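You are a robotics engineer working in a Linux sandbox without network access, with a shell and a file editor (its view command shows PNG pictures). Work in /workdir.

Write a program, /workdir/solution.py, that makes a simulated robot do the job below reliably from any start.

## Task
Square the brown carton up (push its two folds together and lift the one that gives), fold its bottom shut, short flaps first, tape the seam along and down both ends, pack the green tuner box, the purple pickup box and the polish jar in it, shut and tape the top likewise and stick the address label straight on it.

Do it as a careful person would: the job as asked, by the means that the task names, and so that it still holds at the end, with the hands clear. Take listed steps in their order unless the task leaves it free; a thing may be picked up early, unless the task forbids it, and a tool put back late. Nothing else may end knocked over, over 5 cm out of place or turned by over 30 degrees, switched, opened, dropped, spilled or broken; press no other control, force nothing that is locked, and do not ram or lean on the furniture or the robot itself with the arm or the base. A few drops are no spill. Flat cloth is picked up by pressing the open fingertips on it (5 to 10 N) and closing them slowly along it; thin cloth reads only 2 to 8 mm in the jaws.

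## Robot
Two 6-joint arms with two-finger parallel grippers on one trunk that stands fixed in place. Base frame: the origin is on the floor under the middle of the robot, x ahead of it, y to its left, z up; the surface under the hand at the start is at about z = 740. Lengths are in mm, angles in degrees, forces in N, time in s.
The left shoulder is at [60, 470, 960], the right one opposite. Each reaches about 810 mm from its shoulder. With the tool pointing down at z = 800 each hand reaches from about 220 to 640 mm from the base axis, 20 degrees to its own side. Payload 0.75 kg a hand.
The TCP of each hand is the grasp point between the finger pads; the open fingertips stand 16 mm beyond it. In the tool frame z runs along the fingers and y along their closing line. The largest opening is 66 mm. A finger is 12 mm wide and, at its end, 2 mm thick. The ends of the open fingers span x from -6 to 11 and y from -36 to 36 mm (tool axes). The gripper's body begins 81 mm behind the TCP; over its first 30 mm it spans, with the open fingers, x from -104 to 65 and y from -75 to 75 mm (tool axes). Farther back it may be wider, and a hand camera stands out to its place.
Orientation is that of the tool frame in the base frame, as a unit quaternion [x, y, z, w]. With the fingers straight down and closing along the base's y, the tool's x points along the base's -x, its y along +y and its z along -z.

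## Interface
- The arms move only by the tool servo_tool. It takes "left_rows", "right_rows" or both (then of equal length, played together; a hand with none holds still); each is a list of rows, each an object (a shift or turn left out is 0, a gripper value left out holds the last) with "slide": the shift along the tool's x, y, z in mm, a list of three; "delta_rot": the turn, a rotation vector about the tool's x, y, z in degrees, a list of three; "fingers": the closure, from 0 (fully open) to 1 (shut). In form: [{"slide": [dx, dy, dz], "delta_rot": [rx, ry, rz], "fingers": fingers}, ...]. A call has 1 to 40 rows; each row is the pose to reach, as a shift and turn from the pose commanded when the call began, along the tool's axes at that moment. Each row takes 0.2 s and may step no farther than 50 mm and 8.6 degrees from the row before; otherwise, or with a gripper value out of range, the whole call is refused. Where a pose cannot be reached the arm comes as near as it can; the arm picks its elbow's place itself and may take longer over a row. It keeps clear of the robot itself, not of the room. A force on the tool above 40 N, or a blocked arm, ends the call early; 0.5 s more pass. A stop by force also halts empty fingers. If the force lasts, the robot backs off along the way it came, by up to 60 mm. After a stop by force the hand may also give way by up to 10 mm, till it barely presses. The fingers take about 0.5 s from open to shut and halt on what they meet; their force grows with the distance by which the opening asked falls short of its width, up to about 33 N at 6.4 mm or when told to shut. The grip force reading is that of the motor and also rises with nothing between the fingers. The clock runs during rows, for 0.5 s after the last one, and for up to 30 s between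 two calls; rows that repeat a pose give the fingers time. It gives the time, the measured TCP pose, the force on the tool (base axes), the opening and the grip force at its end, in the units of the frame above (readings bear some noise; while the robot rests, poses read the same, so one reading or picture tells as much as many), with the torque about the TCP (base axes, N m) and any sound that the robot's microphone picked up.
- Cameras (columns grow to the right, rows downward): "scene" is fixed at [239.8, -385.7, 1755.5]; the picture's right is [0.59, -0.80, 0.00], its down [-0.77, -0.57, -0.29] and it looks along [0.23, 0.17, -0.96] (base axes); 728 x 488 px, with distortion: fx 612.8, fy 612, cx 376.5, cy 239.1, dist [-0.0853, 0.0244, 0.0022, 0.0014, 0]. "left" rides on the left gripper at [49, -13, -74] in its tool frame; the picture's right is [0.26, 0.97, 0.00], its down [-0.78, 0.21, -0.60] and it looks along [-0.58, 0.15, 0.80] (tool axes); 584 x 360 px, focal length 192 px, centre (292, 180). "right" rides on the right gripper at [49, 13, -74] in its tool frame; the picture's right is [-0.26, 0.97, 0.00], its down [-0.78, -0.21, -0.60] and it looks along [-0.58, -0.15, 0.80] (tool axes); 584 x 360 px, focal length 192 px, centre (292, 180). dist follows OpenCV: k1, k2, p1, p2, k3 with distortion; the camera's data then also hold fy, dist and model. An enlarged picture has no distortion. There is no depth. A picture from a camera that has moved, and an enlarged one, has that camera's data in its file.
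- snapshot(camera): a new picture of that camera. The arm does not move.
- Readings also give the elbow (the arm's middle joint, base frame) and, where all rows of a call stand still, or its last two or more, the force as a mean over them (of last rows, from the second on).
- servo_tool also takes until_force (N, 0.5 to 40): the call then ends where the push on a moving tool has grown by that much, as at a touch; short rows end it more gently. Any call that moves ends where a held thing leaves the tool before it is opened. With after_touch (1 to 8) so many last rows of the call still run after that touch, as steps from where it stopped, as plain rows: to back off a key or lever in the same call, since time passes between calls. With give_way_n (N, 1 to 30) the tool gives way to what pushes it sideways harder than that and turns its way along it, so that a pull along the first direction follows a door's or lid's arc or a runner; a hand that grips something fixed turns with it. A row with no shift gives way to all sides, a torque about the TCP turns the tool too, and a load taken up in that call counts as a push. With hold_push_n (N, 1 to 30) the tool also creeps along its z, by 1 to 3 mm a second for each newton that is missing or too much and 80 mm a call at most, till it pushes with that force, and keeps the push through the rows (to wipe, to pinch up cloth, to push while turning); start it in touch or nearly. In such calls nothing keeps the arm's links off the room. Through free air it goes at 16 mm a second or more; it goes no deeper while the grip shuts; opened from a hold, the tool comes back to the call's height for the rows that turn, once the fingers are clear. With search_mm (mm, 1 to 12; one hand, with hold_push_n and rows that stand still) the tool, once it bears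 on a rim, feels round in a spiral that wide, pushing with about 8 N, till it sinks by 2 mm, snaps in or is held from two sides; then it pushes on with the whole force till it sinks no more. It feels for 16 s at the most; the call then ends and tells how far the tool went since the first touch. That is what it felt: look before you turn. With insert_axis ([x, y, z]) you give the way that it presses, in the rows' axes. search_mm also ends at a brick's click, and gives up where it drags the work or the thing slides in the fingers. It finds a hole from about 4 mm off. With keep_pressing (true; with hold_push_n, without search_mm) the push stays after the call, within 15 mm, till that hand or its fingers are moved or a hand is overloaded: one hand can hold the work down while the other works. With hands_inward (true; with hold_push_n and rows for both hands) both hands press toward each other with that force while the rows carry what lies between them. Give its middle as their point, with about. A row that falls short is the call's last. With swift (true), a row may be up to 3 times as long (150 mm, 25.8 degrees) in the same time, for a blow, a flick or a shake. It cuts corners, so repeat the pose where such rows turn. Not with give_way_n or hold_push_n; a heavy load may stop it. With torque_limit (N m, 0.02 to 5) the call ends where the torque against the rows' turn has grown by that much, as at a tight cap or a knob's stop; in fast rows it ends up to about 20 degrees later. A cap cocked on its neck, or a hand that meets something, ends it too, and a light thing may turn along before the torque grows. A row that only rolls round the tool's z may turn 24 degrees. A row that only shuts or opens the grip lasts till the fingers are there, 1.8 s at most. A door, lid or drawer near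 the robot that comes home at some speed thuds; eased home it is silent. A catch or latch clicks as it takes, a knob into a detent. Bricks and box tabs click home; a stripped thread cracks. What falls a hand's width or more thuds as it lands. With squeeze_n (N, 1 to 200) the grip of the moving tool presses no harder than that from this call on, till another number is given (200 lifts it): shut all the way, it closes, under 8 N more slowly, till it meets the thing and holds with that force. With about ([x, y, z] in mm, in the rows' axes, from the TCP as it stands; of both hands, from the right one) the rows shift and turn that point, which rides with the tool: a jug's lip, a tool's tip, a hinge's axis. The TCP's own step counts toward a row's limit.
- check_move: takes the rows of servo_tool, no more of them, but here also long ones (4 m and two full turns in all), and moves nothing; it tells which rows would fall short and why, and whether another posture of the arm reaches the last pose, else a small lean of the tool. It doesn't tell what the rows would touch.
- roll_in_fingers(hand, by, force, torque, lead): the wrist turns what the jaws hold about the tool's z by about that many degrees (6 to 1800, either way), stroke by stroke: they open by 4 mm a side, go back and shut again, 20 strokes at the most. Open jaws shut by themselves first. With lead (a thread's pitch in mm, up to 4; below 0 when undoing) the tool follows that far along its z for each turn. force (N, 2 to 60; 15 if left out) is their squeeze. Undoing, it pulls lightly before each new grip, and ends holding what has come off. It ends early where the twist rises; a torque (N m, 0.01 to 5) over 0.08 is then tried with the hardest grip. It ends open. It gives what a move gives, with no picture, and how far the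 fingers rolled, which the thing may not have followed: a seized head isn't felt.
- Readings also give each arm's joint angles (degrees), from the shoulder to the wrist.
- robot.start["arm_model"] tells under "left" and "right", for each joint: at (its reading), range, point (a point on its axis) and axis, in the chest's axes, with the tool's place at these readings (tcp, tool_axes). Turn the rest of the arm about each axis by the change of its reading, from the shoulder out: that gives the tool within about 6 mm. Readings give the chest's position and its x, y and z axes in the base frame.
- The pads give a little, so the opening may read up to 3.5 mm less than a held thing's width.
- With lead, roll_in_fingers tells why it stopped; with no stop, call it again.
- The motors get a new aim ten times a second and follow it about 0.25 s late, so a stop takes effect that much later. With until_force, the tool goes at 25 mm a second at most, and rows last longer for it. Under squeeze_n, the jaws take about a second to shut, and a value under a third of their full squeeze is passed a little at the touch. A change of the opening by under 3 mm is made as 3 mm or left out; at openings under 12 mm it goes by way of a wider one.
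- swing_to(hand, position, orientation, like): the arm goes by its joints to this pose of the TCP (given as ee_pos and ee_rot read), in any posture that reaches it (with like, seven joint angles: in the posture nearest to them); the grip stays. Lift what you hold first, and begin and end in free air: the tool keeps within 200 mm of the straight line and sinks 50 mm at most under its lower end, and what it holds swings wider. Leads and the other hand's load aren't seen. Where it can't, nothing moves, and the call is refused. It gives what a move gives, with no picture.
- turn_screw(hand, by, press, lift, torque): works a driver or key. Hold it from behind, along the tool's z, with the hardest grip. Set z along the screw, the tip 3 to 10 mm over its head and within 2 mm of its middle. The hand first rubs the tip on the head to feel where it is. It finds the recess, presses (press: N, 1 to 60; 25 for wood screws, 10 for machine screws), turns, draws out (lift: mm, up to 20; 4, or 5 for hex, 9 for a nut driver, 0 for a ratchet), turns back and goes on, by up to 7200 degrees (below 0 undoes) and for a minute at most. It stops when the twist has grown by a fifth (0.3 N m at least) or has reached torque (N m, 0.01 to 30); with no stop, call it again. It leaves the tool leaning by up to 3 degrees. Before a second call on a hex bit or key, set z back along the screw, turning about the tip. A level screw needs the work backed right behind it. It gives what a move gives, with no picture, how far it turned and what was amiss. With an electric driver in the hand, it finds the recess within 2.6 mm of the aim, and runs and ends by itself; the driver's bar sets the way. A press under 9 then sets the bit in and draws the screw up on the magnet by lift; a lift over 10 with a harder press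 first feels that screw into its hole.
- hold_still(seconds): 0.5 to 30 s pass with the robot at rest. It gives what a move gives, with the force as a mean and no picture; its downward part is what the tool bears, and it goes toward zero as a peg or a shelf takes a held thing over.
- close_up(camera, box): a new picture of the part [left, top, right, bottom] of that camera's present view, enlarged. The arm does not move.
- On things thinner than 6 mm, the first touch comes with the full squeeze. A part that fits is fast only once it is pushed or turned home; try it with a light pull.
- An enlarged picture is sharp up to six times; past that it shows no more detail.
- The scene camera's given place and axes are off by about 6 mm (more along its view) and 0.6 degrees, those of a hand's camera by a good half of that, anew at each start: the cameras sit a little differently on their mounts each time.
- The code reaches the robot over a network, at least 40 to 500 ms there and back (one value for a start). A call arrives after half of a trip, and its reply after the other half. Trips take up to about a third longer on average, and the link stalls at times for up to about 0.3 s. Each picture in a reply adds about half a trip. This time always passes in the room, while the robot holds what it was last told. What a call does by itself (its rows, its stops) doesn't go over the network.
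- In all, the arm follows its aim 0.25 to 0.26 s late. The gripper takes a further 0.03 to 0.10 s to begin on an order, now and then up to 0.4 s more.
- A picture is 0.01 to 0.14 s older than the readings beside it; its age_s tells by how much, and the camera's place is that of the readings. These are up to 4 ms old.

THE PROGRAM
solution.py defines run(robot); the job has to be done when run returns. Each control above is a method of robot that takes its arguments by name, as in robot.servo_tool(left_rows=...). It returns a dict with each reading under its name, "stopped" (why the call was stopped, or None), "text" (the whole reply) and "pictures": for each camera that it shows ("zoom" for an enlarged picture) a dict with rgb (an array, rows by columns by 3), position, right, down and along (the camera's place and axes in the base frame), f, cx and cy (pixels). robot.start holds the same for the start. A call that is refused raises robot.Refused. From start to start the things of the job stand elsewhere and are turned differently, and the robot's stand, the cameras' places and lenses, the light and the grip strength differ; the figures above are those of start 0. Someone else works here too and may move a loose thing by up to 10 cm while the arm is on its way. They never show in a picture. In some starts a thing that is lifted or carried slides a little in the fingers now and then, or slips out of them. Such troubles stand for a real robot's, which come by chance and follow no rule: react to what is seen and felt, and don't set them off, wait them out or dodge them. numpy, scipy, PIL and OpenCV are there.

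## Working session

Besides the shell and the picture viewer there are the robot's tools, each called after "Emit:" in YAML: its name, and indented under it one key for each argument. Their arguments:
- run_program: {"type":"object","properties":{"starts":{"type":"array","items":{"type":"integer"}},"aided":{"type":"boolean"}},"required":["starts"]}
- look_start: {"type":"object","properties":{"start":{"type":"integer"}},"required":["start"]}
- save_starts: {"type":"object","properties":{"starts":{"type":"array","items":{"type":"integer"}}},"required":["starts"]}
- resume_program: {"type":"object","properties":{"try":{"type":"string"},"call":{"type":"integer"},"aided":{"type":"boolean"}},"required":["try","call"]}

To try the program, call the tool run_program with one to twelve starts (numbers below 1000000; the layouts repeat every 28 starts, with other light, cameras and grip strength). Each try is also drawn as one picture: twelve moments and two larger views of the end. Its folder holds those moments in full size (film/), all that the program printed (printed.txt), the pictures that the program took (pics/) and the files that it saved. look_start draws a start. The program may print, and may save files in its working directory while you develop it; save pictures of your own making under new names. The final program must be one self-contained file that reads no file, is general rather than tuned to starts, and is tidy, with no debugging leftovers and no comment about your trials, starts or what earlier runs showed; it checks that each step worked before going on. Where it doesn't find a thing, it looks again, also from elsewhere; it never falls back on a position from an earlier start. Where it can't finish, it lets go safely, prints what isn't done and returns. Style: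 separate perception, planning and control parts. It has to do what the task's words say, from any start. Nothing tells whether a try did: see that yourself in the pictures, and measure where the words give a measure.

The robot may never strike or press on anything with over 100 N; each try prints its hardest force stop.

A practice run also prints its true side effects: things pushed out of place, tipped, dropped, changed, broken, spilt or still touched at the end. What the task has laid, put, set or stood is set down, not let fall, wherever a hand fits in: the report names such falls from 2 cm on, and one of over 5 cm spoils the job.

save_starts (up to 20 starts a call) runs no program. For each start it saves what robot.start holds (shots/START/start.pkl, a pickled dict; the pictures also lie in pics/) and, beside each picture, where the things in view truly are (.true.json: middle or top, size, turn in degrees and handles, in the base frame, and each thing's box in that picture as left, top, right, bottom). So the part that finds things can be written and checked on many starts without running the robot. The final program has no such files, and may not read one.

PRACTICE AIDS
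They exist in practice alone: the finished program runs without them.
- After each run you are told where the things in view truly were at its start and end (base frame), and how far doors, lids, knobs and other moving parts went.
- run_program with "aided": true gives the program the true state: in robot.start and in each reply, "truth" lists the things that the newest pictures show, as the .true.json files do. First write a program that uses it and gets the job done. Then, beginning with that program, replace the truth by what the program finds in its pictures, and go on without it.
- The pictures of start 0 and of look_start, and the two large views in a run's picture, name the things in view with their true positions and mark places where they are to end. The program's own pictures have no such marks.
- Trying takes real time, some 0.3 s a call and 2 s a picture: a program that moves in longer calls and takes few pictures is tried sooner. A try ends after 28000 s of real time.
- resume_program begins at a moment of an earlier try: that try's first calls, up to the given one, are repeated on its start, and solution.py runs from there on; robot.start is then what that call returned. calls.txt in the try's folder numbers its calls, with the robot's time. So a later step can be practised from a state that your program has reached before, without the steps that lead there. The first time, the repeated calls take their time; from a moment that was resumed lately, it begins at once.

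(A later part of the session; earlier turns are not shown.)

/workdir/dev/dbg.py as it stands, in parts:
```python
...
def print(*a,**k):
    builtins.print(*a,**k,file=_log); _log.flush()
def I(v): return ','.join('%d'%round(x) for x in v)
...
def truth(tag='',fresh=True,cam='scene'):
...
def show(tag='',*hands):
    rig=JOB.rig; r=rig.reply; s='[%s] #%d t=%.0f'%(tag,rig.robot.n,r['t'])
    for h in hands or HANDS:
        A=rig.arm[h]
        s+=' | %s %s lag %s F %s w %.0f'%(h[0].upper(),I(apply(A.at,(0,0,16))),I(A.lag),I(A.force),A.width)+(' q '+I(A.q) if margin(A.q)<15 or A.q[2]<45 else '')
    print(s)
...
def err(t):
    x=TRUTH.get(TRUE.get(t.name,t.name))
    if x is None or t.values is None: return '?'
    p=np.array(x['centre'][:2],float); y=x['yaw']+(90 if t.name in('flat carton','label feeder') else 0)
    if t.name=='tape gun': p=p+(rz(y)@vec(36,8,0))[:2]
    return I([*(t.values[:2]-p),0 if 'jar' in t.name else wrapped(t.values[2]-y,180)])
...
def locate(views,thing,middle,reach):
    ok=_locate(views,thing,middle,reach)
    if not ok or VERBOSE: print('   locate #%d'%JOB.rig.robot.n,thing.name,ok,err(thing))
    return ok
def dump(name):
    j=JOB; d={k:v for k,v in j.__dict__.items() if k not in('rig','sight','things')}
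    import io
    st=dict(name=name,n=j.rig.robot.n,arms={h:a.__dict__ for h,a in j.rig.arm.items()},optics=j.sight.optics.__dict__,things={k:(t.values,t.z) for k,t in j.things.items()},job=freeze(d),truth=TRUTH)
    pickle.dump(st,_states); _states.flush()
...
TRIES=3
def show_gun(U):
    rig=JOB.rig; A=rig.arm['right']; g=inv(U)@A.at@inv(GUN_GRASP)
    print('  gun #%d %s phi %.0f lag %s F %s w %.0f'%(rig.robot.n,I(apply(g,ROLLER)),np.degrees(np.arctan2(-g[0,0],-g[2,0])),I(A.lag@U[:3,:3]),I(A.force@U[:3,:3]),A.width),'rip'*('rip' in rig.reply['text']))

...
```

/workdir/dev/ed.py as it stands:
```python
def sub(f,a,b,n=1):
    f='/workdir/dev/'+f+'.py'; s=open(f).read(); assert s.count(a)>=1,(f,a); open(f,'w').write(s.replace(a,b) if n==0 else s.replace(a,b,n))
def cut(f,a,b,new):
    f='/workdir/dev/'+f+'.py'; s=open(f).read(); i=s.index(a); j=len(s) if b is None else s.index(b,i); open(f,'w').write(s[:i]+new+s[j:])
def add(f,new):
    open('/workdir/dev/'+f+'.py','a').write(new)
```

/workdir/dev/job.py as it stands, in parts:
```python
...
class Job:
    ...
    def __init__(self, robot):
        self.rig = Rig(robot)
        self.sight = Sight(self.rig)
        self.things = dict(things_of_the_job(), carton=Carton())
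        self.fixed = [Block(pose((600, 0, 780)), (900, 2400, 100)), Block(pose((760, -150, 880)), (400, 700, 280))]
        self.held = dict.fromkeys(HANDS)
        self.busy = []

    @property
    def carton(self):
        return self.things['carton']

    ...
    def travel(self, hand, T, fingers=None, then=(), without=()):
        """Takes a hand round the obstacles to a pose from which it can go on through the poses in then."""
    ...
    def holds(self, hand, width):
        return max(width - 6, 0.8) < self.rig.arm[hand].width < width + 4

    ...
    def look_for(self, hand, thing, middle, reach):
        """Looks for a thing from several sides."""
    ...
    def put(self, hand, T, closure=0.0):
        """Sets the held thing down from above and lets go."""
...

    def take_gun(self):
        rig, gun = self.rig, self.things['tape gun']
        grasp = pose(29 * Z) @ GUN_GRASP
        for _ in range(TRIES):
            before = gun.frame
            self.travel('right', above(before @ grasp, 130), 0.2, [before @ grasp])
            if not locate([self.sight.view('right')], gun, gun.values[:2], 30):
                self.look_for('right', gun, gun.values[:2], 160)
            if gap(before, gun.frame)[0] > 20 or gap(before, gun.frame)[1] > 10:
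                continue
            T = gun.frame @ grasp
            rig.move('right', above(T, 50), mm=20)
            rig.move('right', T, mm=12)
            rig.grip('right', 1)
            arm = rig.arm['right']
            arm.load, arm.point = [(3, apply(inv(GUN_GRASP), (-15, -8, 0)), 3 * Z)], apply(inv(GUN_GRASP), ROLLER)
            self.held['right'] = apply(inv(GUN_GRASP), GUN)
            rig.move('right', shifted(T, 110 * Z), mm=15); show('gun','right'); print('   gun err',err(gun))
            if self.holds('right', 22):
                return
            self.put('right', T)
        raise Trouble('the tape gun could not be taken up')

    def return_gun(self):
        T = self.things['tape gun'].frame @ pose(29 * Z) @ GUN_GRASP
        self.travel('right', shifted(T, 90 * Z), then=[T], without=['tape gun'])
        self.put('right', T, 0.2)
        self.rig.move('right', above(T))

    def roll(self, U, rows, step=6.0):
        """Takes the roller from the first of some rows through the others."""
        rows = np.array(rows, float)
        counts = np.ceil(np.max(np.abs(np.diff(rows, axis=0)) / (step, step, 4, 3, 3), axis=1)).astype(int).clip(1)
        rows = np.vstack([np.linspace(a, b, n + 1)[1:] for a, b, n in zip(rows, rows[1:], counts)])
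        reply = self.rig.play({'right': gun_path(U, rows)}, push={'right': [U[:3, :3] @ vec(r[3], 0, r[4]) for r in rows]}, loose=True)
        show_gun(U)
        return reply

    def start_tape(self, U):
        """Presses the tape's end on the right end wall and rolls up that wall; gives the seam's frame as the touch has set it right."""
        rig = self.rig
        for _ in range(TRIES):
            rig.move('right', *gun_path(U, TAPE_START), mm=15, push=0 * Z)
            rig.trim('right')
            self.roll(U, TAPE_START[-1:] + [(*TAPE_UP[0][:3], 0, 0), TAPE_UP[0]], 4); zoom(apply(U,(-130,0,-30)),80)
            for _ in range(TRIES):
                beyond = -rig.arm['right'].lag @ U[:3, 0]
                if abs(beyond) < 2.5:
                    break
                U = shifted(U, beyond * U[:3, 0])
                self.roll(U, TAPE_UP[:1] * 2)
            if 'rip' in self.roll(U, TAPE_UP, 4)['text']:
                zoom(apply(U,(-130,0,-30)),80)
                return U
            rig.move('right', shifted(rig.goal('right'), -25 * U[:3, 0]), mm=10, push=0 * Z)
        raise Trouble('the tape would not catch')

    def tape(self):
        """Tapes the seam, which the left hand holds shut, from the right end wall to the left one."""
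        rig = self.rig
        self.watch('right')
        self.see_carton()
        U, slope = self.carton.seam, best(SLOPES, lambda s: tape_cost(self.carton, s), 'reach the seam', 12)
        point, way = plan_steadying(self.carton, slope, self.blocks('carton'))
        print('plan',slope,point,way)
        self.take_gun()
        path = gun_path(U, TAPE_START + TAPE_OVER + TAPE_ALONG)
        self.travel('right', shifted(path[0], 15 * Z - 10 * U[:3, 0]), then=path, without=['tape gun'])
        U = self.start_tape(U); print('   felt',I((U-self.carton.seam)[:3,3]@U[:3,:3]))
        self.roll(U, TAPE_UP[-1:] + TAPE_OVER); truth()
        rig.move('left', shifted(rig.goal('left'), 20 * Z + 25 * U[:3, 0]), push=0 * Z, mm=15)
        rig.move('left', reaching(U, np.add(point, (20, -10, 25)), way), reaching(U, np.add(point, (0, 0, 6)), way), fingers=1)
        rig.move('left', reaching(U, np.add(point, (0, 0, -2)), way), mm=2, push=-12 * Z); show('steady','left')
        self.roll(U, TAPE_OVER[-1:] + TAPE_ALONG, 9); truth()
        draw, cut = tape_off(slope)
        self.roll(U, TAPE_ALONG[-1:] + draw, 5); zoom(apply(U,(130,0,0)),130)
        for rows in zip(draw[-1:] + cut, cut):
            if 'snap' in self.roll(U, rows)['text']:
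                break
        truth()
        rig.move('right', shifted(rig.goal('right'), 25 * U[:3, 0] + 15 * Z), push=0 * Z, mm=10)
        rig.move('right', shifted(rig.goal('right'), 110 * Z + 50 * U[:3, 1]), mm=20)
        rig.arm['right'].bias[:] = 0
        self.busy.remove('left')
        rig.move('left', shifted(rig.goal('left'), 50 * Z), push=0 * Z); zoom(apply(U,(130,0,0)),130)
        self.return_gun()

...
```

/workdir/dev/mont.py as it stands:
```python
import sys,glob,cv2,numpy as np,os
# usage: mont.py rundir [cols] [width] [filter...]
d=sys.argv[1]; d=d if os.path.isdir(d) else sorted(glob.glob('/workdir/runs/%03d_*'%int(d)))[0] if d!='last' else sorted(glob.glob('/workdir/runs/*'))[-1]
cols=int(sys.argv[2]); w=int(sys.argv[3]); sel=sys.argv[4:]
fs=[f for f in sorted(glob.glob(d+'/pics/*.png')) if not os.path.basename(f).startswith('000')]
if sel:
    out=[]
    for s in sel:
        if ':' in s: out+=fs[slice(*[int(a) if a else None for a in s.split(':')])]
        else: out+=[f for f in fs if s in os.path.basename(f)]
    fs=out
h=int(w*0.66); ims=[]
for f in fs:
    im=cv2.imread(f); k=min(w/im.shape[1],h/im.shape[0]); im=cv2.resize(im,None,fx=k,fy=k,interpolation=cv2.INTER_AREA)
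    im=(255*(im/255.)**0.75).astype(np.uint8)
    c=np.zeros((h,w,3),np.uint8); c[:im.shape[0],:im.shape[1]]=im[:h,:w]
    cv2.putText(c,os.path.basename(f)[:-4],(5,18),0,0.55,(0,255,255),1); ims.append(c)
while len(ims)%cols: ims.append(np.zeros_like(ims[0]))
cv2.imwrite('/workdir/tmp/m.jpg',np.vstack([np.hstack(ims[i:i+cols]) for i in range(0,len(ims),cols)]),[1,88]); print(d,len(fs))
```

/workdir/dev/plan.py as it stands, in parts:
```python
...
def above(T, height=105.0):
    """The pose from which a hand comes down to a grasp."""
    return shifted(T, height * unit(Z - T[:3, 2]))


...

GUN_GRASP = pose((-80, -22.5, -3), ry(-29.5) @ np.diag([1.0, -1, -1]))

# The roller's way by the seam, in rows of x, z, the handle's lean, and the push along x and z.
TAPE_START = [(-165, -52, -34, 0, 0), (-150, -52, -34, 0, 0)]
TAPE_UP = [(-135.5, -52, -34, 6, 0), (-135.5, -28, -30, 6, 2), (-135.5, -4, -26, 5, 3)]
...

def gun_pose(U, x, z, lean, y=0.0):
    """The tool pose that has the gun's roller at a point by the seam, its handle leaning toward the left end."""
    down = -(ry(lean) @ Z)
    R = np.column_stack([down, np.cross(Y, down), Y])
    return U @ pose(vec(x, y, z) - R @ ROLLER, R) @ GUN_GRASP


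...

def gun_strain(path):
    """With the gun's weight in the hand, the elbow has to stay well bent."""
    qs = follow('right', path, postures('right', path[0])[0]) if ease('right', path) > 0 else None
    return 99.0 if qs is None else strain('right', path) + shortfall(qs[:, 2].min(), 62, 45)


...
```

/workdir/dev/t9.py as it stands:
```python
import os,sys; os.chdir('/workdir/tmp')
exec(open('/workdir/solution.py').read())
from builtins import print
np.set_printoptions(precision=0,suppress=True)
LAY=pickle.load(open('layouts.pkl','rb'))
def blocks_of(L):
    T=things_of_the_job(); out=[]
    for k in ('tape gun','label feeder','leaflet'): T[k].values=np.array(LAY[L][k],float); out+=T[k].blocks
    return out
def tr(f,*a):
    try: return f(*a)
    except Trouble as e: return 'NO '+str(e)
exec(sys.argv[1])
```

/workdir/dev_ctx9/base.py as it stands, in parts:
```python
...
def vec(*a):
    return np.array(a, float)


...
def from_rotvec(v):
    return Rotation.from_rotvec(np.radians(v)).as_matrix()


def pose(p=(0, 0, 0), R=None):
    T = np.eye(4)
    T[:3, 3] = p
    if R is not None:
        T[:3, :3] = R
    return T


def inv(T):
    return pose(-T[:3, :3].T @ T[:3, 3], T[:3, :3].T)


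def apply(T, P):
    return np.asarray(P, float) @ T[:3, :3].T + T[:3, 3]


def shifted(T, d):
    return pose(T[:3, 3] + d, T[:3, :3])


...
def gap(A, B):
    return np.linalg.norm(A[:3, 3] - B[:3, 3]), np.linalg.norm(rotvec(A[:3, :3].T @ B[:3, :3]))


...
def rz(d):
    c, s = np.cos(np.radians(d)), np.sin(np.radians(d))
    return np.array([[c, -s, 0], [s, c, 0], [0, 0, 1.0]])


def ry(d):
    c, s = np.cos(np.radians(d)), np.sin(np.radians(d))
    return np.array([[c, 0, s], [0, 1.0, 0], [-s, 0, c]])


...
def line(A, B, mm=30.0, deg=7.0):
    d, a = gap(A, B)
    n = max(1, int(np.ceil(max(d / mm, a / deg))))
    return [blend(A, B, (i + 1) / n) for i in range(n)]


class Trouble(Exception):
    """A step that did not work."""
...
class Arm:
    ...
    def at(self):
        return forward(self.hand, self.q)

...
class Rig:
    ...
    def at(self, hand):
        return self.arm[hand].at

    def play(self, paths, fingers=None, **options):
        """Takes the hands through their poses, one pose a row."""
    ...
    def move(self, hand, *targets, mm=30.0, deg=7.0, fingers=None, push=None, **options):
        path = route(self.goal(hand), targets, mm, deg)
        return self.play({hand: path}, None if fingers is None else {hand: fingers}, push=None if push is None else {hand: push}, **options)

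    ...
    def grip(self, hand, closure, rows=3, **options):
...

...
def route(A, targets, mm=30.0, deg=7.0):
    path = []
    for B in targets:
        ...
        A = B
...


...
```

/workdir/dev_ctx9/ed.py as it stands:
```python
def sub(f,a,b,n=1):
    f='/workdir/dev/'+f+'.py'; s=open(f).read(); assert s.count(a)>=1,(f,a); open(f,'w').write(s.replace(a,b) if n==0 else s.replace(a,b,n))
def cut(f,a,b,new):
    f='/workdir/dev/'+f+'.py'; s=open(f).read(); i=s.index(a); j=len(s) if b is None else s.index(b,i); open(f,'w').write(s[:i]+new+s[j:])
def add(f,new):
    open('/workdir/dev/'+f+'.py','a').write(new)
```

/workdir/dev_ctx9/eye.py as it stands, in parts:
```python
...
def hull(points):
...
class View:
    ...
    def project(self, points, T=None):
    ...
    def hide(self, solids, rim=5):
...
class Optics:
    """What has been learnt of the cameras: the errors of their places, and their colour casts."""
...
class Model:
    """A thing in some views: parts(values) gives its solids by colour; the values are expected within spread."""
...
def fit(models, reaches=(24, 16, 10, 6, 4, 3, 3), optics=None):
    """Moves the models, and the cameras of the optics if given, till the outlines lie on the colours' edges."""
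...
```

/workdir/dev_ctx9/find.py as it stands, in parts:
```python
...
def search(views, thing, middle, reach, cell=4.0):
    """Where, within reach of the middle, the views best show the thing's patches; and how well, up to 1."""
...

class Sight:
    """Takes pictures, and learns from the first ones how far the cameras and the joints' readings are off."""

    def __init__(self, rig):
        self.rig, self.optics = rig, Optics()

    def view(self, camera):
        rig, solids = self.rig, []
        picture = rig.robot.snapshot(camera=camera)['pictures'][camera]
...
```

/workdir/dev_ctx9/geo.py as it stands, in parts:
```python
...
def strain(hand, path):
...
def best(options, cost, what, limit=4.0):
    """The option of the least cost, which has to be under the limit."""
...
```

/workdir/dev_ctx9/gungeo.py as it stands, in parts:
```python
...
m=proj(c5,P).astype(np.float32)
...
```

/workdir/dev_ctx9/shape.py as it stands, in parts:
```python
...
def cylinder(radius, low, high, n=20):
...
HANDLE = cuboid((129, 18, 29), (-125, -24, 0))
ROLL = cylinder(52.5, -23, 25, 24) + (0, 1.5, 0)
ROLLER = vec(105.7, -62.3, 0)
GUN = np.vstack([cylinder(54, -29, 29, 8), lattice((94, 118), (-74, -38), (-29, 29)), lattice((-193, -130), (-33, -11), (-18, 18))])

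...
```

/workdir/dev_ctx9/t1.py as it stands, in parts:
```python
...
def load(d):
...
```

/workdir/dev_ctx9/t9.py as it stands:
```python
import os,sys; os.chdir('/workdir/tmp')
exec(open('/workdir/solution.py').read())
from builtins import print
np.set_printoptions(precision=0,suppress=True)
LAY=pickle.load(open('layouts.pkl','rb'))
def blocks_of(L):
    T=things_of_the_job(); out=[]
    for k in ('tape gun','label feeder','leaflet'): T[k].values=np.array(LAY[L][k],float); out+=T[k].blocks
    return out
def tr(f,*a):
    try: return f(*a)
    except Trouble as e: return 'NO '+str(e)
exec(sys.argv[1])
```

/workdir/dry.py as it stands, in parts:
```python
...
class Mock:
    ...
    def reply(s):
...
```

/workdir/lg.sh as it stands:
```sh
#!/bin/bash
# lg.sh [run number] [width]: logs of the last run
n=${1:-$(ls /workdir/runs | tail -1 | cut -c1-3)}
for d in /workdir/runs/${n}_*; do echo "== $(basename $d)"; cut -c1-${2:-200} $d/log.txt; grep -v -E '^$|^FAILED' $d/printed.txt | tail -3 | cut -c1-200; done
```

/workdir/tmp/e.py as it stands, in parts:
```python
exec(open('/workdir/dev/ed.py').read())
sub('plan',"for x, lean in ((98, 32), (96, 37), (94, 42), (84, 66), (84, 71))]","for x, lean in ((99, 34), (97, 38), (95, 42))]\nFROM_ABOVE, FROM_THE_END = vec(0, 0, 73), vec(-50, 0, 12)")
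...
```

```bash
cd /workdir; sed -n 58,91p dev/geo.py; python3 dev/t9.py "
for L in (1,5,7,9,10,11,13,14,16,22,24,26,27):
  o=[]
  for d in (22,30,40):
    G=pose((-80, -22.5, -3), ry(-d) @ np.diag([1.0, -1, -1]))
    g=place(*LAY[L]['tape gun'])@pose(29*Z)@G
    o+=[I(postures('right',T)[0][3:]) for T in (g,shifted(g,110*Z))]+['|']
  print(L,I(LAY[L]['tape gun']),I(postures('right',g)[0][:3]),*o)
"
```

```text
    for spread in (0.5, 1.0, 1.6):
        near = [[q] + [v for v in (np.clip(q + spread * rng.normal((0, -14, 0, 0, -8, 0), (16, 14, 14, 14, 22, 14)), low, high)
                                   for _ in range(30)) if passable(q, v)] for q in (qa, qb)]
        for way in sorted(([qa, a, b, qb] for a in near[0] for b in near[1]), key=length)[:150]:
            if passable(way[1], way[2]):
                return [q for a, b in zip(way, way[1:]) if a is not b for q in steps(a, b)]
    raise Trouble('the %s arm finds no way round' % hand)


def looking(hand, target, azimuth, down, distance, roll=0.0):
    """The pose in which a hand's camera sees a target beyond the fingertips, along the given direction."""
    R = level(azimuth, down, roll) @ ry(9)
    return pose(np.asarray(target, float) - distance * direction(azimuth, down) - R @ vec(49, -13 * SIDE[hand], -74), R)


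def bearing(hand, point):
    return heading(np.asarray(point)[:2] - (60, 470 * SIDE[hand]))


def shortfall(value, enough, least):
    """0 where a margin is enough, 1 where it is the least that will do, and steeply more below that."""
    return (max(enough - value, 0) / (enough - least)) ** 2


def strain(hand, path):
    return shortfall(ease(hand, path), 20, 3)


def best(options, cost, what, limit=4.0):
    """The option of the least cost, which has to be under the limit."""
    value, option = min(((cost(o), o) for o in options), key=lambda pair: pair[0], default=(np.inf, None))
    if value > limit:
        raise Trouble('no way to %s' % what)
    return option
1 541,-605,-5 -27,28,130 29,15,134 13,33,151 | 88,10,74 27,23,137 | 138,21,23 71,15,93 |
5 568,-497,13 -17,29,126 31,18,126 16,35,142 | 74,14,82 31,26,127 | 120,22,34 67,21,91 |
7 454,-560,3 -33,22,147 70,11,83 21,30,134 | 117,17,33 41,24,113 | 135,32,11 79,23,72 |
9 494,-558,4 -29,24,140 51,13,104 19,31,138 | 105,15,49 38,24,118 | 132,28,18 77,21,78 |
10 575,-500,-6 -6,28,130 0,12,-179 0,31,-180 | -170,1,-10 0,19,-179 | -179,18,0 -3,3,-176 |
11 500,-445,10 -8,23,144 49,7,118 12,28,156 | 136,11,30 27,18,140 | 155,28,8 87,11,79 |
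13 571,-470,13 -12,29,127 28,17,132 14,34,148 | 76,12,83 28,25,133 | 128,21,30 67,17,94 |
14 551,-495,13 -18,28,130 35,17,121 17,34,141 | 82,14,73 33,26,125 | 124,23,29 70,20,87 |
16 412,-495,10 -29,21,157 101,11,51 22,30,132 | 131,22,17 43,24,110 | 140,39,2 79,24,70 |
22 442,-597,-5 -37,22,149 74,10,82 20,29,138 | 124,17,29 40,22,117 | 140,33,9 82,20,73 |
24 436,-533,12 -36,22,148 71,15,72 26,33,120 | 105,21,35 45,29,99 | 121,34,13 73,30,68 |
26 501,-685,2 -46,31,123 38,25,105 23,40,122 | 65,23,76 38,35,106 | 94,29,44 63,33,81 |
27 605,-508,20 -20,34,113 28,27,121 19,42,133 | 54,22,95 32,34,119 | 92,24,56 58,29,93 |
```

```bash
cd /workdir; sed -n 20,28p dev/plan.py; python3 - <<'E'
exec(open('/workdir/dev/ed.py').read())
sub('plan',"ry(-29.5) @ np.diag([1.0, -1, -1]))","ry(-38) @ np.diag([1.0, -1, -1]))")
cut('plan','def gun_pose(','def gun_strain','''def plan_gun(F, grasp):
    """The hand's pose on the lying gun, swivelled a little where the wrist needs that."""
    T = F @ pose(29 * Z) @ grasp
    options = {turn: pose(T[:3, 3], rz(turn) @ T[:3, :3]) for turn in (0, -5, 5, -10, 10, -14, 14)}

    def cost(turn):
        T = options[turn]
        return strain('right', route(above(T, 110), [T, shifted(T, 110 * Z)], 10)) + (turn / 12) ** 2

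    return options[best(options, cost, 'reach the tape gun', 12)]


def gun_pose(U, x, z, lean, grasp=GUN_GRASP):
    """The tool pose that has the gun's roller at a point by the seam, its handle leaning toward the left end."""
    down = -(ry(lean) @ Z)
    R = np.column_stack([down, np.cross(Y, down), Y])
    return U @ pose(vec(x, 0, z) - R @ ROLLER, R) @ grasp


def gun_path(U, rows, grasp=GUN_GRASP):
    return [gun_pose(U, *row[:3], grasp) for row in rows]


''')
sub('shape',"GUN = np.vstack","""ON_ROLLER = cylinder(12, -23, 25, 12) + ROLLER
STRIP = np.array([(x, y, z) for x, y in ((-11, -50), (-11, -49), (103, -74), (103, -73)) for z in (-23, 25)], float)
GUN = np.vstack""")
sub('find','class Sight:','''def fit_gun(views, hand, grasp):
    """How the hand, at this pose, holds the tape gun; and how well the views agree with that."""
    def gun_frame(v):
        return hand @ pose(v[:3], from_rotvec(v[3:])) @ inv(grasp)

    def parts(v):
        return {'red': [apply(gun_frame(v), HANDLE)], 'brown': [apply(gun_frame(v), s) for s in (ROLL, STRIP, ON_ROLLER)]}

    models = [Model(parts, (0, 0, 0, 0, swing, 0), (6, 4, 6, 2, 8, 2), views) for swing in (0, -7, 7)]
    for model in models:
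        fit([model], (9, 6, 4, 3, 3))
    print('   gunfit',*['%s %d %.2f;'%(I(m.values),m.seen,m.agreement) for m in models])
    model = max(models, key=lambda m: m.seen)
    return inv(gun_frame(model.values)) @ hand, model.agreement if model.seen > 15 else 0.0


class Sight:''')
cut('job','    def take_gun(self):','    def start_tape','''    def take_gun(self):
        rig, gun = self.rig, self.things['tape gun']
        for _ in range(TRIES):
            before = gun.frame
            T = plan_gun(before, GUN_GRASP)
            self.travel('right', above(T, 110), 0.2, [T])
            if not locate([self.sight.view('right')], gun, gun.values[:2], 30):
                self.look_for('right', gun, gun.values[:2], 160)
            if gap(before, gun.frame)[0] > 20 or gap(before, gun.frame)[1] > 10:
                continue
            T = gun.frame @ inv(before) @ T
            rig.move('right', above(T, 50), mm=15)
            rig.move('right', T, mm=10)
            rig.grip('right', 1)
            arm, self.on_gun = rig.arm['right'], GUN_GRASP
            arm.load, arm.point = [(3, apply(inv(GUN_GRASP), (-15, -8, 0)), 3 * Z)], apply(inv(GUN_GRASP), ROLLER)
            self.held['right'] = apply(inv(GUN_GRASP), GUN)
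            rig.move('right', shifted(T, 110 * Z), mm=10); show('gun','right'); print('   gun err',err(gun)); truth(); print('   ',TRUTH.get('red tape gun'))
            if self.holds('right', 22):
                return
            self.put('right', T)
        raise Trouble('the tape gun could not be taken up')

    def return_gun(self):
        T = plan_gun(self.things['tape gun'].frame, self.on_gun)
        self.travel('right', shifted(T, 90 * Z), then=[T], without=['tape gun'])
        self.put('right', T, 0.2)
        self.rig.move('right', above(T), mm=15)

    def see_gun(self, U):
        """Shows the gun to the scene camera beside the carton's right end, to learn how it lies in the fingers."""
        rig = self.rig
        for row in GUN_SHOWN:
            rig.move('right', gun_pose(U, *row, self.on_gun), mm=15)
            view = self.sight.view('scene'); keep('gun',[view,self.sight.view('left')],rig.at('right'),self.on_gun,self.carton.values,self.carton.z,TRUTH.get('red tape gun'))
            view.hide(self.carton.solids, 3)
            grasp, agreement = fit_gun([view], rig.at('right'), self.on_gun)
            if agreement > 0.45:
                self.on_gun = grasp
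                return
        raise Trouble('the tape gun is not to be seen in the hand')

    def heard(self, sound):
        return bool(re.search(r'heard:.*\\b' + sound, self.rig.reply['text']))

    def roll(self, U, rows, step=6.0):
        """Takes the roller from the first of some rows through the others."""
        rows = np.array(rows, float)
        counts = np.ceil(np.max(np.abs(np.diff(rows, axis=0)) / (step, step, 4, 3, 3), axis=1)).astype(int).clip(1)
        rows = np.vstack([np.linspace(a, b, n + 1)[1:] for a, b, n in zip(rows, rows[1:], counts)])
        self.rig.play({'right': gun_path(U, rows, self.on_gun)}, push={'right': [U[:3, :3] @ vec(r[3], 0, r[4]) for r in rows]}, loose=True)
        show_gun(U)

''')
sub('job',"*gun_path(U, TAPE_START), mm=15","*gun_path(U, TAPE_START, self.on_gun), mm=15")
sub('job',"""            if 'rip' in self.roll(U, TAPE_UP, 4)['text']:
""","""            self.roll(U, TAPE_UP, 4)
            if self.heard('rip'):
""")
sub('job',"""            if 'snap' in self.roll(U, rows)['text']:
""","""            self.roll(U, rows)
            if self.heard('snap'):
""")
sub('job',"""        self.travel('right', shifted(path[0], 15 * Z - 10 * U[:3, 0]), then=path, without=['tape gun'])
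""","""        self.travel('right', gun_pose(U, *GUN_SHOWN[0]), then=path, without=['tape gun'])
        self.see_gun(U)
""")
sub('job',"        self.busy = []\n","        self.busy, self.on_gun = [], GUN_GRASP\n")
sub('plan',"TAPE_START = ","GUN_SHOWN = [(-185, -20, -30), (-195, 20, -12), (-175, 30, -40)]\nTAPE_START = ")
sub('dbg',"A.at@inv(GUN_GRASP)","A.at@inv(JOB.on_gun)")
sub('dbg',"'rip'*('rip' in rig.reply['text'])","'rip'*JOB.heard('rip')")
add('dbg','''
def keep(name,views,*extra):
    with open('keep_%s.pkl'%name,'ab') as f: pickle.dump(([{k:(v.__dict__ if k=='optics' else v) for k,v in w.__dict__.items() if k not in('scores','tones')} for w in views],extra),f)
''')
add('t9','')
s=open('/workdir/dev/t9.py').read().replace("exec(sys.argv[1])",'''def kept(path):
    out=[]
    with open(path,'rb') as f:
        try:
            while True:
                ws,extra=pickle.load(f); vs=[]
                for w in ws:
                    v=object.__new__(View); v.__dict__.update(w); v.optics=Optics(); v.optics.__dict__.update(w['optics']); v.scores={}
                    l=np.log(cv2.GaussianBlur(v.rgb.astype(np.float32),(0,0),0.7)+6); v.tones=np.dstack([l[...,0]-l[...,1],l[...,2]-l[...,1],l[...,1]]); vs.append(v)
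                out.append((vs,*extra))
        except EOFError: return out
def draw(v,sets,P=None,half=90,k=4):
    im=cv2.resize(v.rgb[...,::-1],None,fx=k,fy=k,interpolation=cv2.INTER_CUBIC); im=np.ascontiguousarray((255*(im/255.)**0.75).astype(np.uint8))
    for solids,c in sets:
        for s in solids:
            px=(v.project(s)+.5)*k-.5; cv2.polylines(im,[np.round(px[hull(px)]).astype(np.int32)],True,c,1)
    if P is None: return im
    u=(v.project(P)*k).astype(int); h=half*k; im=cv2.copyMakeBorder(im,h,h,h,h,0); u=np.clip(u,0,(im.shape[1]-2*h,im.shape[0]-2*h)); return im[u[1]:u[1]+2*h,u[0]:u[0]+2*h]
exec(sys.argv[1])''')
open('/workdir/dev/t9.py','w').write(s)
E
./mk.py tape,wipe_tail @65_32:close_flaps;  python3 dev/t9.py "
o=[]
for L in range(28):
    F=place(*LAY[L]['tape gun']); T=plan_gun(F,GUN_GRASP); o.append((round(wrapped(heading(T[:,1])-heading(F[:,1])+180)),round(ease('right',route(above(T, 110), [T, shifted(T, 110 * Z)], 10)))))
print(o)"
```

```text
def above(T, height=105.0):
    """The pose from which a hand comes down to a grasp."""
    return shifted(T, height * unit(Z - T[:3, 2]))


def pick_cost(hand, T, blocks):
    return strain(hand, [above(T), T]) + shortfall(clearance(line(above(T), T), blocks), 14, 3)


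resume /workdir/runs/065_start32 state n 218 first call 1 2.2 s servo_tool
[(0, 22), (5, 13), (0, 23), (0, 27), (0, 19), (0, 14), (0, 17), (0, 9), (0, 17), (0, 15), (-5, 0), (5, 11), (0, 20), (5, 15), (0, 14), (0, 29), (10, -16), (0, 22), (0, 24), (0, 26), (0, 29), (0, 27), (-5, 5), (0, 23), (5, 9), (0, 19), (0, 23), (0, 19)]
```

```bash
cd /workdir; python3 - <<'E'
exec(open('/workdir/dev/ed.py').read())
sub('plan',"return strain('right', route(above(T, 110), [T, shifted(T, 110 * Z)], 10)) + (turn / 12) ** 2","return strain('right', line(shifted(T, 120 * Z), T, 10)) + (turn / 16) ** 2")
sub('job',"self.travel('right', above(T, 110), 0.2, [T])","self.travel('right', shifted(T, 110 * Z), 0.2, [T])")
sub('job',"""            rig.move('right', above(T, 50), mm=15)
""","""            rig.move('right', shifted(T, 50 * Z), mm=15)
""")
sub('job',"self.rig.move('right', above(T), mm=15)","self.rig.move('right', shifted(T, 100 * Z), mm=12)")
E
./mk.py tape,wipe_tail @65_32:close_flaps;  python3 dev/t9.py "
for L in (7,10,11,16,22):
    F=place(*LAY[L]['tape gun']); T0=F@pose(29*Z)@GUN_GRASP; T=plan_gun(F,GUN_GRASP)
    print(L,round(wrapped(heading(T[:,1])-heading(F[:,1])+180)),[round(ease('right',line(shifted(T, 120 * Z), T, 10))) for T in [pose(T0[:3,3],rz(t)@T0[:3,:3]) for t in (-14,-10,-5,0,5,10,14)]])
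"
```

```text
resume /workdir/runs/065_start32 state n 218 first call 1 2.2 s servo_tool
7 0 [5, 8, 12, 13, 14, 16, 17]
10 -10 [8, 5, 0, -99, 0, 4, 8]
11 5 [-99, -99, 2, 7, 11, 15, 18]
16 14 [-17, -16, -17, -17, -16, -14, -11]
22 0 [2, 6, 10, 10, 7, 12, 15]
```

Emit:
resume_program:
  try: "065_start32"
  call: 218
  aided: true

```text
start 32: the program ran to its end; ended at 478 s after 66 calls; force stops 0; side effects: pc pickup is still touched; pc tuners is still touched; pc polish is still touched; picture: runs/067_start32/film.png
truly, at the start (base frame, mm): brown carton middle [445.0, -115.0, 742.0], turned -90.0 degrees; green tuner box middle [444.0, 108.0, 757.0], turned 102.0 degrees; brown carton inside top [400.0, -115.0, 828.0], turned -90.0 degrees; purple pickup box middle [332.0, 126.0, 759.0], turned 155.0 degrees; polish jar middle [353.0, 249.0, 761.0], turned -56.0 degrees; address label middle [516.0, 125.0, 815.0], turned -90.0 degrees; brown carton front bottom flap middle [351.0, -115.0, 742.0], turned to 0.0 degrees (shut 90.0, open 0.0); brown carton left bottom flap middle [355.0, -80.0, 749.0], turned to 0.0 degrees (shut 90.0, open 0.0); brown carton left wall middle [445.0, -80.0, 749.0], turned to 2.0 degrees (shut 90.0, open 0.0); brown carton back bottom flap middle [351.0, -285.0, 752.0], turned to 0.0 degrees (shut 90.0, open 0.0); brown carton back wall middle [445.0, -285.0, 752.0], turned to 178.0 degrees (shut 90.0, open 0.0); brown carton front top flap middle [539.0, -115.0, 742.0], turned to 0.0 degrees (shut 90.0, open 0.0); brown carton left top flap middle [535.0, -80.0, 749.0], turned to 0.0 degrees (shut 90.0, open 0.0); brown carton back top flap middle [539.0, -285.0, 752.0], turned to 0.0 degrees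 (shut 90.0, open 0.0); label feeder middle [576.0, 125.0, 777.0], turned -90.0 degrees; leaflet middle [784.0, -200.0, 873.0], turned -90.0 degrees
truly, at the end (base frame, mm): brown carton middle [350.0, -206.0, 876.0], turned -45.0 degrees; green tuner box middle [-4.0, 83.0, 850.0], turned -1.0 degrees; brown carton inside top [412.0, -145.0, 921.0], turned -45.0 degrees; purple pickup box middle [4.0, -83.0, 852.0], turned -179.0 degrees; polish jar middle [3.0, 1.0, 854.0], turned -56.0 degrees; address label middle [516.0, 125.0, 815.0], turned -90.0 degrees; brown carton left wall middle [329.0, -61.0, 876.0], turned to 87.9 degrees (shut 90.0, open 0.0); brown carton right bottom flap middle [471.0, -203.0, 923.0], turned to 90.0 degrees (shut 90.0, open 0.0); brown carton back bottom flap middle [447.0, -119.0, 927.0], turned to 90.3 degrees (shut 90.0, open 0.0); brown carton front bottom flap middle [381.0, -176.0, 927.0], turned to 90.3 degrees (shut 90.0, open 0.0); brown carton left bottom flap middle [358.0, -92.0, 923.0], turned to 90.0 degrees (shut 90.0, open 0.0); brown carton left top flap middle [328.0, -60.0, 786.0], turned to -1.2 degrees (shut 90.0, open 0.0); brown carton right wall middle [500.0, -234.0, 876.0], turned to 87.9 degrees (shut 90.0, open 0.0); brown carton back wall middle [478.0, -89.0, 876.0], turned to 92.1 degrees (shut 90.0, open 0.0); brown carton front top flap middle [354.0, -203.0, 783.0], turned to 5.5 degrees (shut 90.0, open 0.0); brown carton back top flap middle [478.0, -89.0, 783.0], turned to 0.7 degrees (shut 90.0, open 0.0)
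truly, parts that move: brown carton front bottom flap turns from 90 (shut) to 0 (open) degrees: 0 at the start, 0 to 90.3 on the way, 90.3 at the end; brown carton left bottom flap turns from 90 (shut) to 0 (open) degrees: 0 at the start, 0 to 90 on the way, 90 at the end; brown carton left wall turns from 90 (shut) to 0 (open) degrees: 2 at the start, 2 to 88 on the way, 87.9 at the end; brown carton back bottom flap turns from 90 (shut) to 0 (open) degrees: 0 at the start, 0 to 90.3 on the way, 90.3 at the end; brown carton back wall turns from 90 (shut) to 0 (open) degrees: 178 at the start, 92 to 178 on the way, 92.1 at the end; brown carton front top flap turns from 90 (shut) to 0 (open) degrees: 0 at the start, 0 to 5.5 on the way, 5.5 at the end; brown carton left top flap turns from 90 (shut) to 0 (open) degrees: 0 at the start, -1.3 to 0 on the way, -1.2 at the end; brown carton back top flap turns from 90 (shut) to 0 (open) degrees: 0 at the start, 0 to 1.7 on the way, 0.7 at the end
```

```bash
cd /workdir; ./lg.sh 067 190 | head -40; python3 dev/mont.py runs/067_start32 3 460 zoom
```

```text
== 067_start32
   see #222 0.92 425,-154,44,88,90,89,90,89 err 3,-9,-1,0
plan 60 (30, -68, 5.75) [130, 40, 0]
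[gun] #228 t=384 | R 429,-568,857 lag 2,-2,6 F 1,1,-13 w 22
   gun err 3,-13,-1
     ~  C 357,-206,876 y-45.0 t90; wall 87; Blrfb 90,90,90,90; Tlrfb -1,-,3,-
    {'name': 'red tape gun', 'centre': [461.0, -538.0, 871.0], 'size': [307.0, 125.0, 58.0], 'yaw': 10.0, 'tilt': 1, 'foot_top_z': [840.0, 903.0], 'handles': [[372.0, -572.0, 873.0]], 'n': 2
   gunfit -2,-1,-2,0,0,0 49 0.94; -2,-1,-2,0,0,-1 49 0.94; -3,-1,-1,0,0,0 49 0.94;
  gun #235 -132,0,-50 phi -34 lag -3,0,-2 F -20,-14,-4 w 22 
  gun #238 -134,0,-51 phi -34 lag -2,0,-2 F -21,-13,-4 w 22 
  gun #239 -130,-2,1 phi -27 lag -4,1,-3 F -6,0,-11 w 22 rip
   felt 3,0,0
  gun #242 25,3,18 phi -13 lag -3,-4,0 F -5,-12,7 w 22 rip
     ~  C 357,-206,876 y-45.0 t90; wall 88; Blrfb 90,90,90,90; Tlrfb -1,-,3,-
[steady] #246 t=411 | L 447,-90,939 lag 3,0,-3 F 11,-10,19 w 0
  gun #247 131,8,13 phi -5 lag -5,-6,5 F -2,13,-10 w 22 rip
     ~  C 351,-201,876 y-46.0 t90; wall 88; Blrfb 90,90,90,90; Tlrfb -1,-,3,-
  gun #249 176,4,-47 phi 34 lag -3,-5,-1 F 2,-1,1 w 22 
  gun #252 175,4,-55 phi 23 lag -3,-2,7 F 10,-13,-3 w 22 
  gun #253 182,2,-51 phi 10 lag -6,-2,0 F 10,-12,-1 w 22 
  gun #254 192,-3,-42 phi 2 lag -10,-2,-14 F 10,-11,6 w 22 
     ~  C 351,-201,876 y-46.0 t90; wall 88; Blrfb 90,90,90,90; Tlrfb -1,-,3,-
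    257 heard: snap
     ~ tape done #267 t=444 cpu 2: C 350,-202,876 y-46.0 t90; wall 88; Blrfb 90,90,90,90; Tlrfb -1,-,4,-
   see #273 0.87 420,-153,43,88,90,89,90,89 err 5,-10,-1,0
[wiped] #279 t=474 | L 339,-62,860 lag -2,-1,-3 F -2,0,4 w 20 | R 448,-181,930 lag 0,4,-1 F 7,2,24 w 66
     ~  C 352,-205,876 y-45.0 t90; wall 87; Blrfb 90,90,90,90; Tlrfb -1,-,-,-
     ~ wipe_tail done #284 t=478 cpu 0: C 350,-206,876 y-45.0 t90; wall 87; Blrfb 90,90,90,90; Tlrfb -1,-,5,0
runs/067_start32 4
```

View /workdir/tmp/m.jpg

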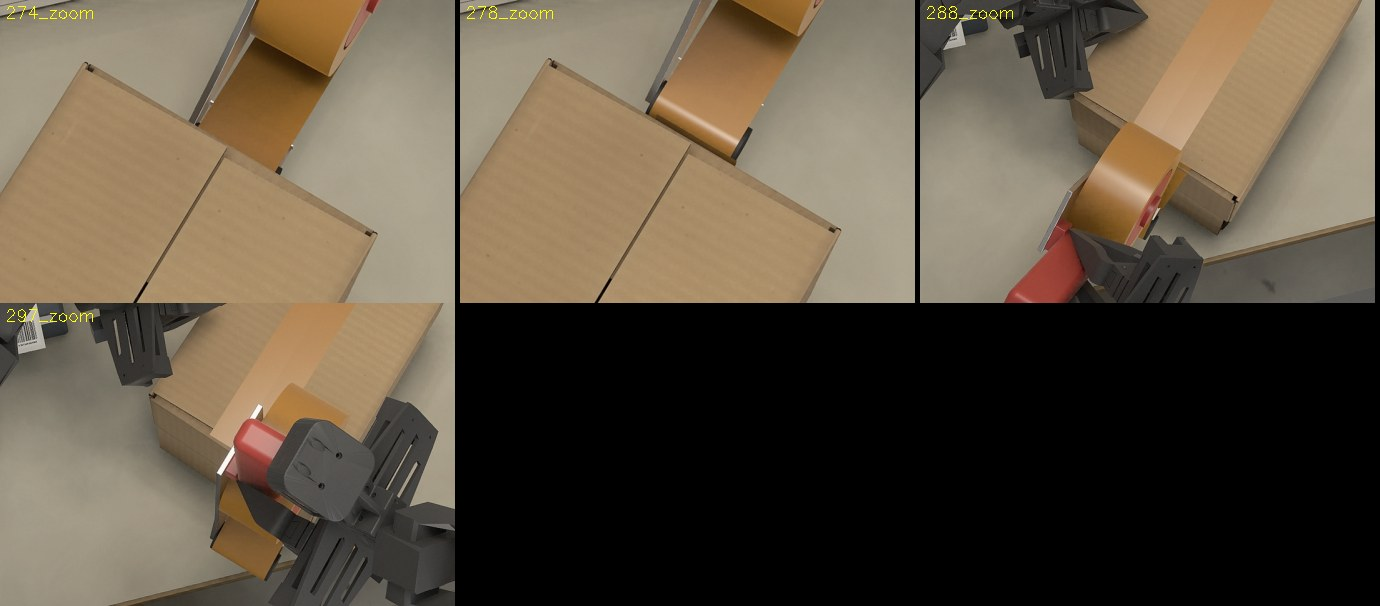

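```bash
cd /workdir; ls runs/067_start32/pics/*.png | xargs -n1 basename | tail -16 | tr '\n' ' '; sed -n 250,262p runs/067_start32/calls.txt | tr '\n' ';'; python3 dev/mont.py runs/067_start32 3 460 -11:
```

```text
278_zoom.png 280_scene.png 285_scene.png 287_scene.png 288_zoom.png 292_scene.png 296_scene.png 297_zoom.png 304_scene.png 308_left.png 309_right.png 310_scene.png 311_left.png 317_scene.png 319_left.png 321_scene.png 250 419.1 s snapshot;251 419.2 s close_up;252 420.5 s servo_tool;253 421.7 s servo_tool;254 422.7 s servo_tool;255 422.7 s snapshot;256 423.9 s servo_tool;257 425.9 s servo_tool;258 427.1 s servo_tool;259 427.2 s snapshot;260 427.3 s close_up;261 436.5 s servo_tool;262 438.2 s servo_tool;runs/067_start32 11
```

View /workdir/tmp/m.jpg

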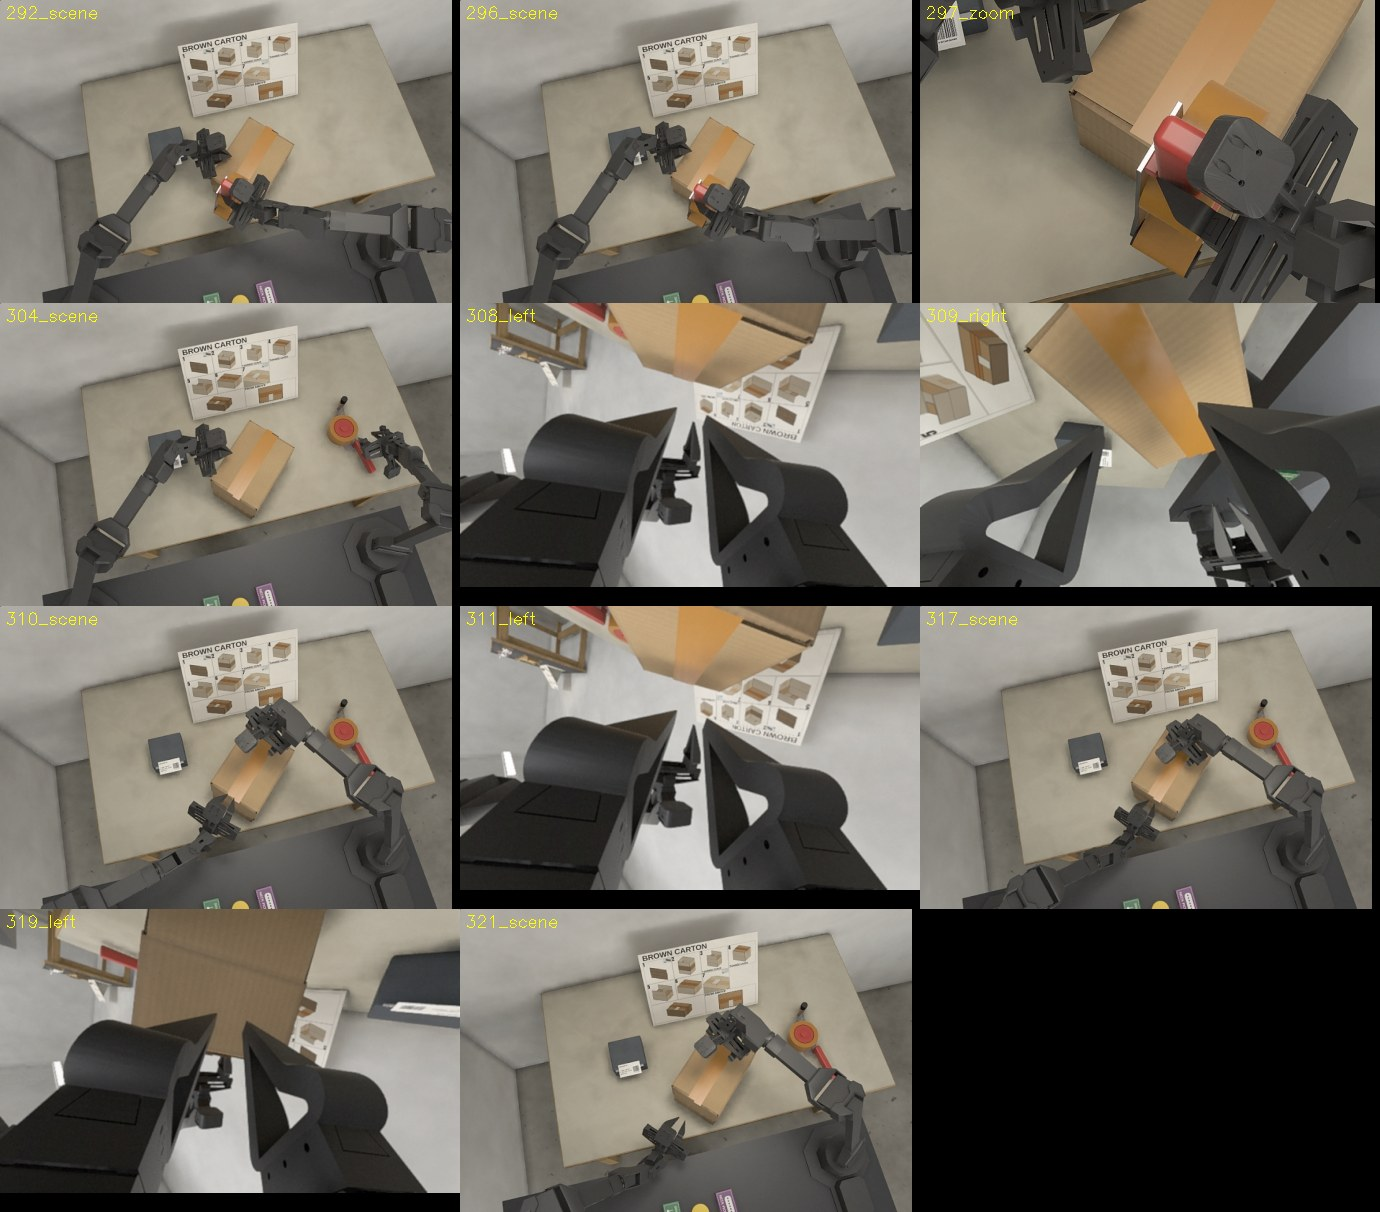

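```bash
cd /workdir; python3 dev/gungeo.py; python3 - <<'E'
import cv2,numpy as np
a=cv2.imread('/workdir/tmp/m.jpg')[200:,640:]
f=cv2.imread('/workdir/runs/048_start4/pics/217_zoom.png'); f=(255*(f/255.)**0.7).astype(np.uint8)
g=cv2.imread('/workdir/runs/048_start4/pics/215_zoom.png'); g=(255*(g/255.)**0.7).astype(np.uint8)
print(a.shape,f.shape)
b=np.vstack([cv2.resize(x[50:190,90:330],(412,240),interpolation=cv2.INTER_CUBIC) for x in (g,f)])
cv2.imwrite('/workdir/tmp/m.jpg',np.hstack([a,b]))
E
```

```text
[ 566.6591241  -608.29246866  798.        ] [ 506.84387028 -637.06125222  787.        ] [ 378.41739939 -651.54285522  787.        ] 129.24037778804214
(480, 760, 3) (485, 728, 3)
```

View /workdir/tmp/m.jpg

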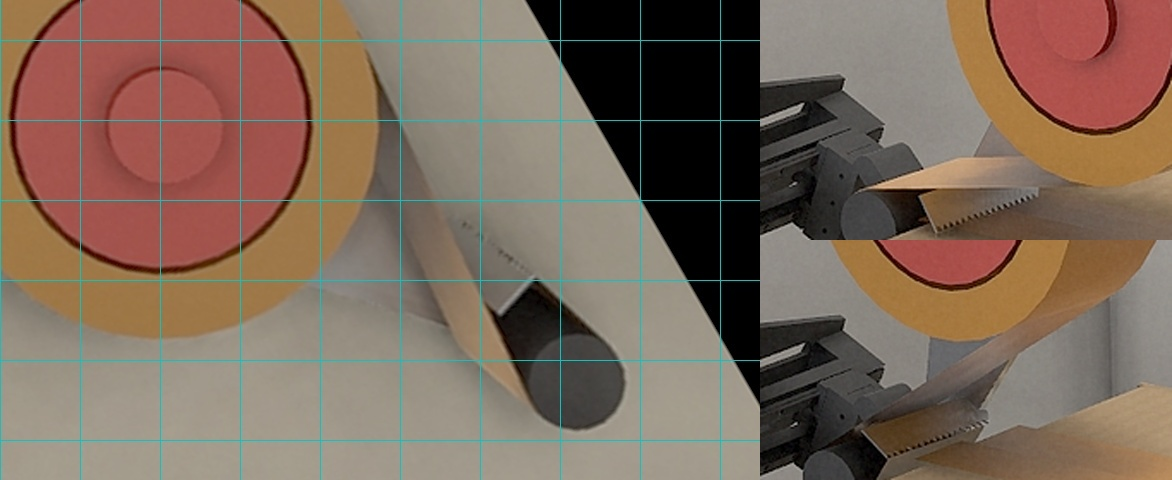

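```bash
cd /workdir; ls runs/067_start32 runs/067_start32/film | tr '\n' ' '; python3 - <<'E'
import cv2,numpy as np
d='runs/067_start32/pics/'
def L(n,box=None,k=1):
    im=cv2.imread(d+n+'.png')
    if box: im=im[box[1]:box[3],box[0]:box[2]]
    im=cv2.resize(im,None,fx=k,fy=k,interpolation=cv2.INTER_CUBIC); return (255*(im/255.)**0.75).astype(np.uint8)
a=[L(n,(320,250,430,360),3) for n in ('304_scene','321_scene')]+[L('309_right',(270,110,435,275),2),L('308_left',(220,0,385,165),2)]
cv2.imwrite('tmp/m.jpg',np.hstack(a))
print(cv2.imread('runs/067_start32/film.png').shape)
E
```

```text
runs/067_start32: calls.txt film film.png keep_gun.pkl log.txt moves.pkl notes.txt pics printed.txt solution.py states.pkl  runs/067_start32/film: 00_363s.png 01_363s.png 02_385s.png 03_392s.png 04_399s.png 05_406s.png 06_419s.png 07_423s.png 08_444s.png 09_464s.png 10_478s.png 11_478s.png (1000, 1280, 3)
```

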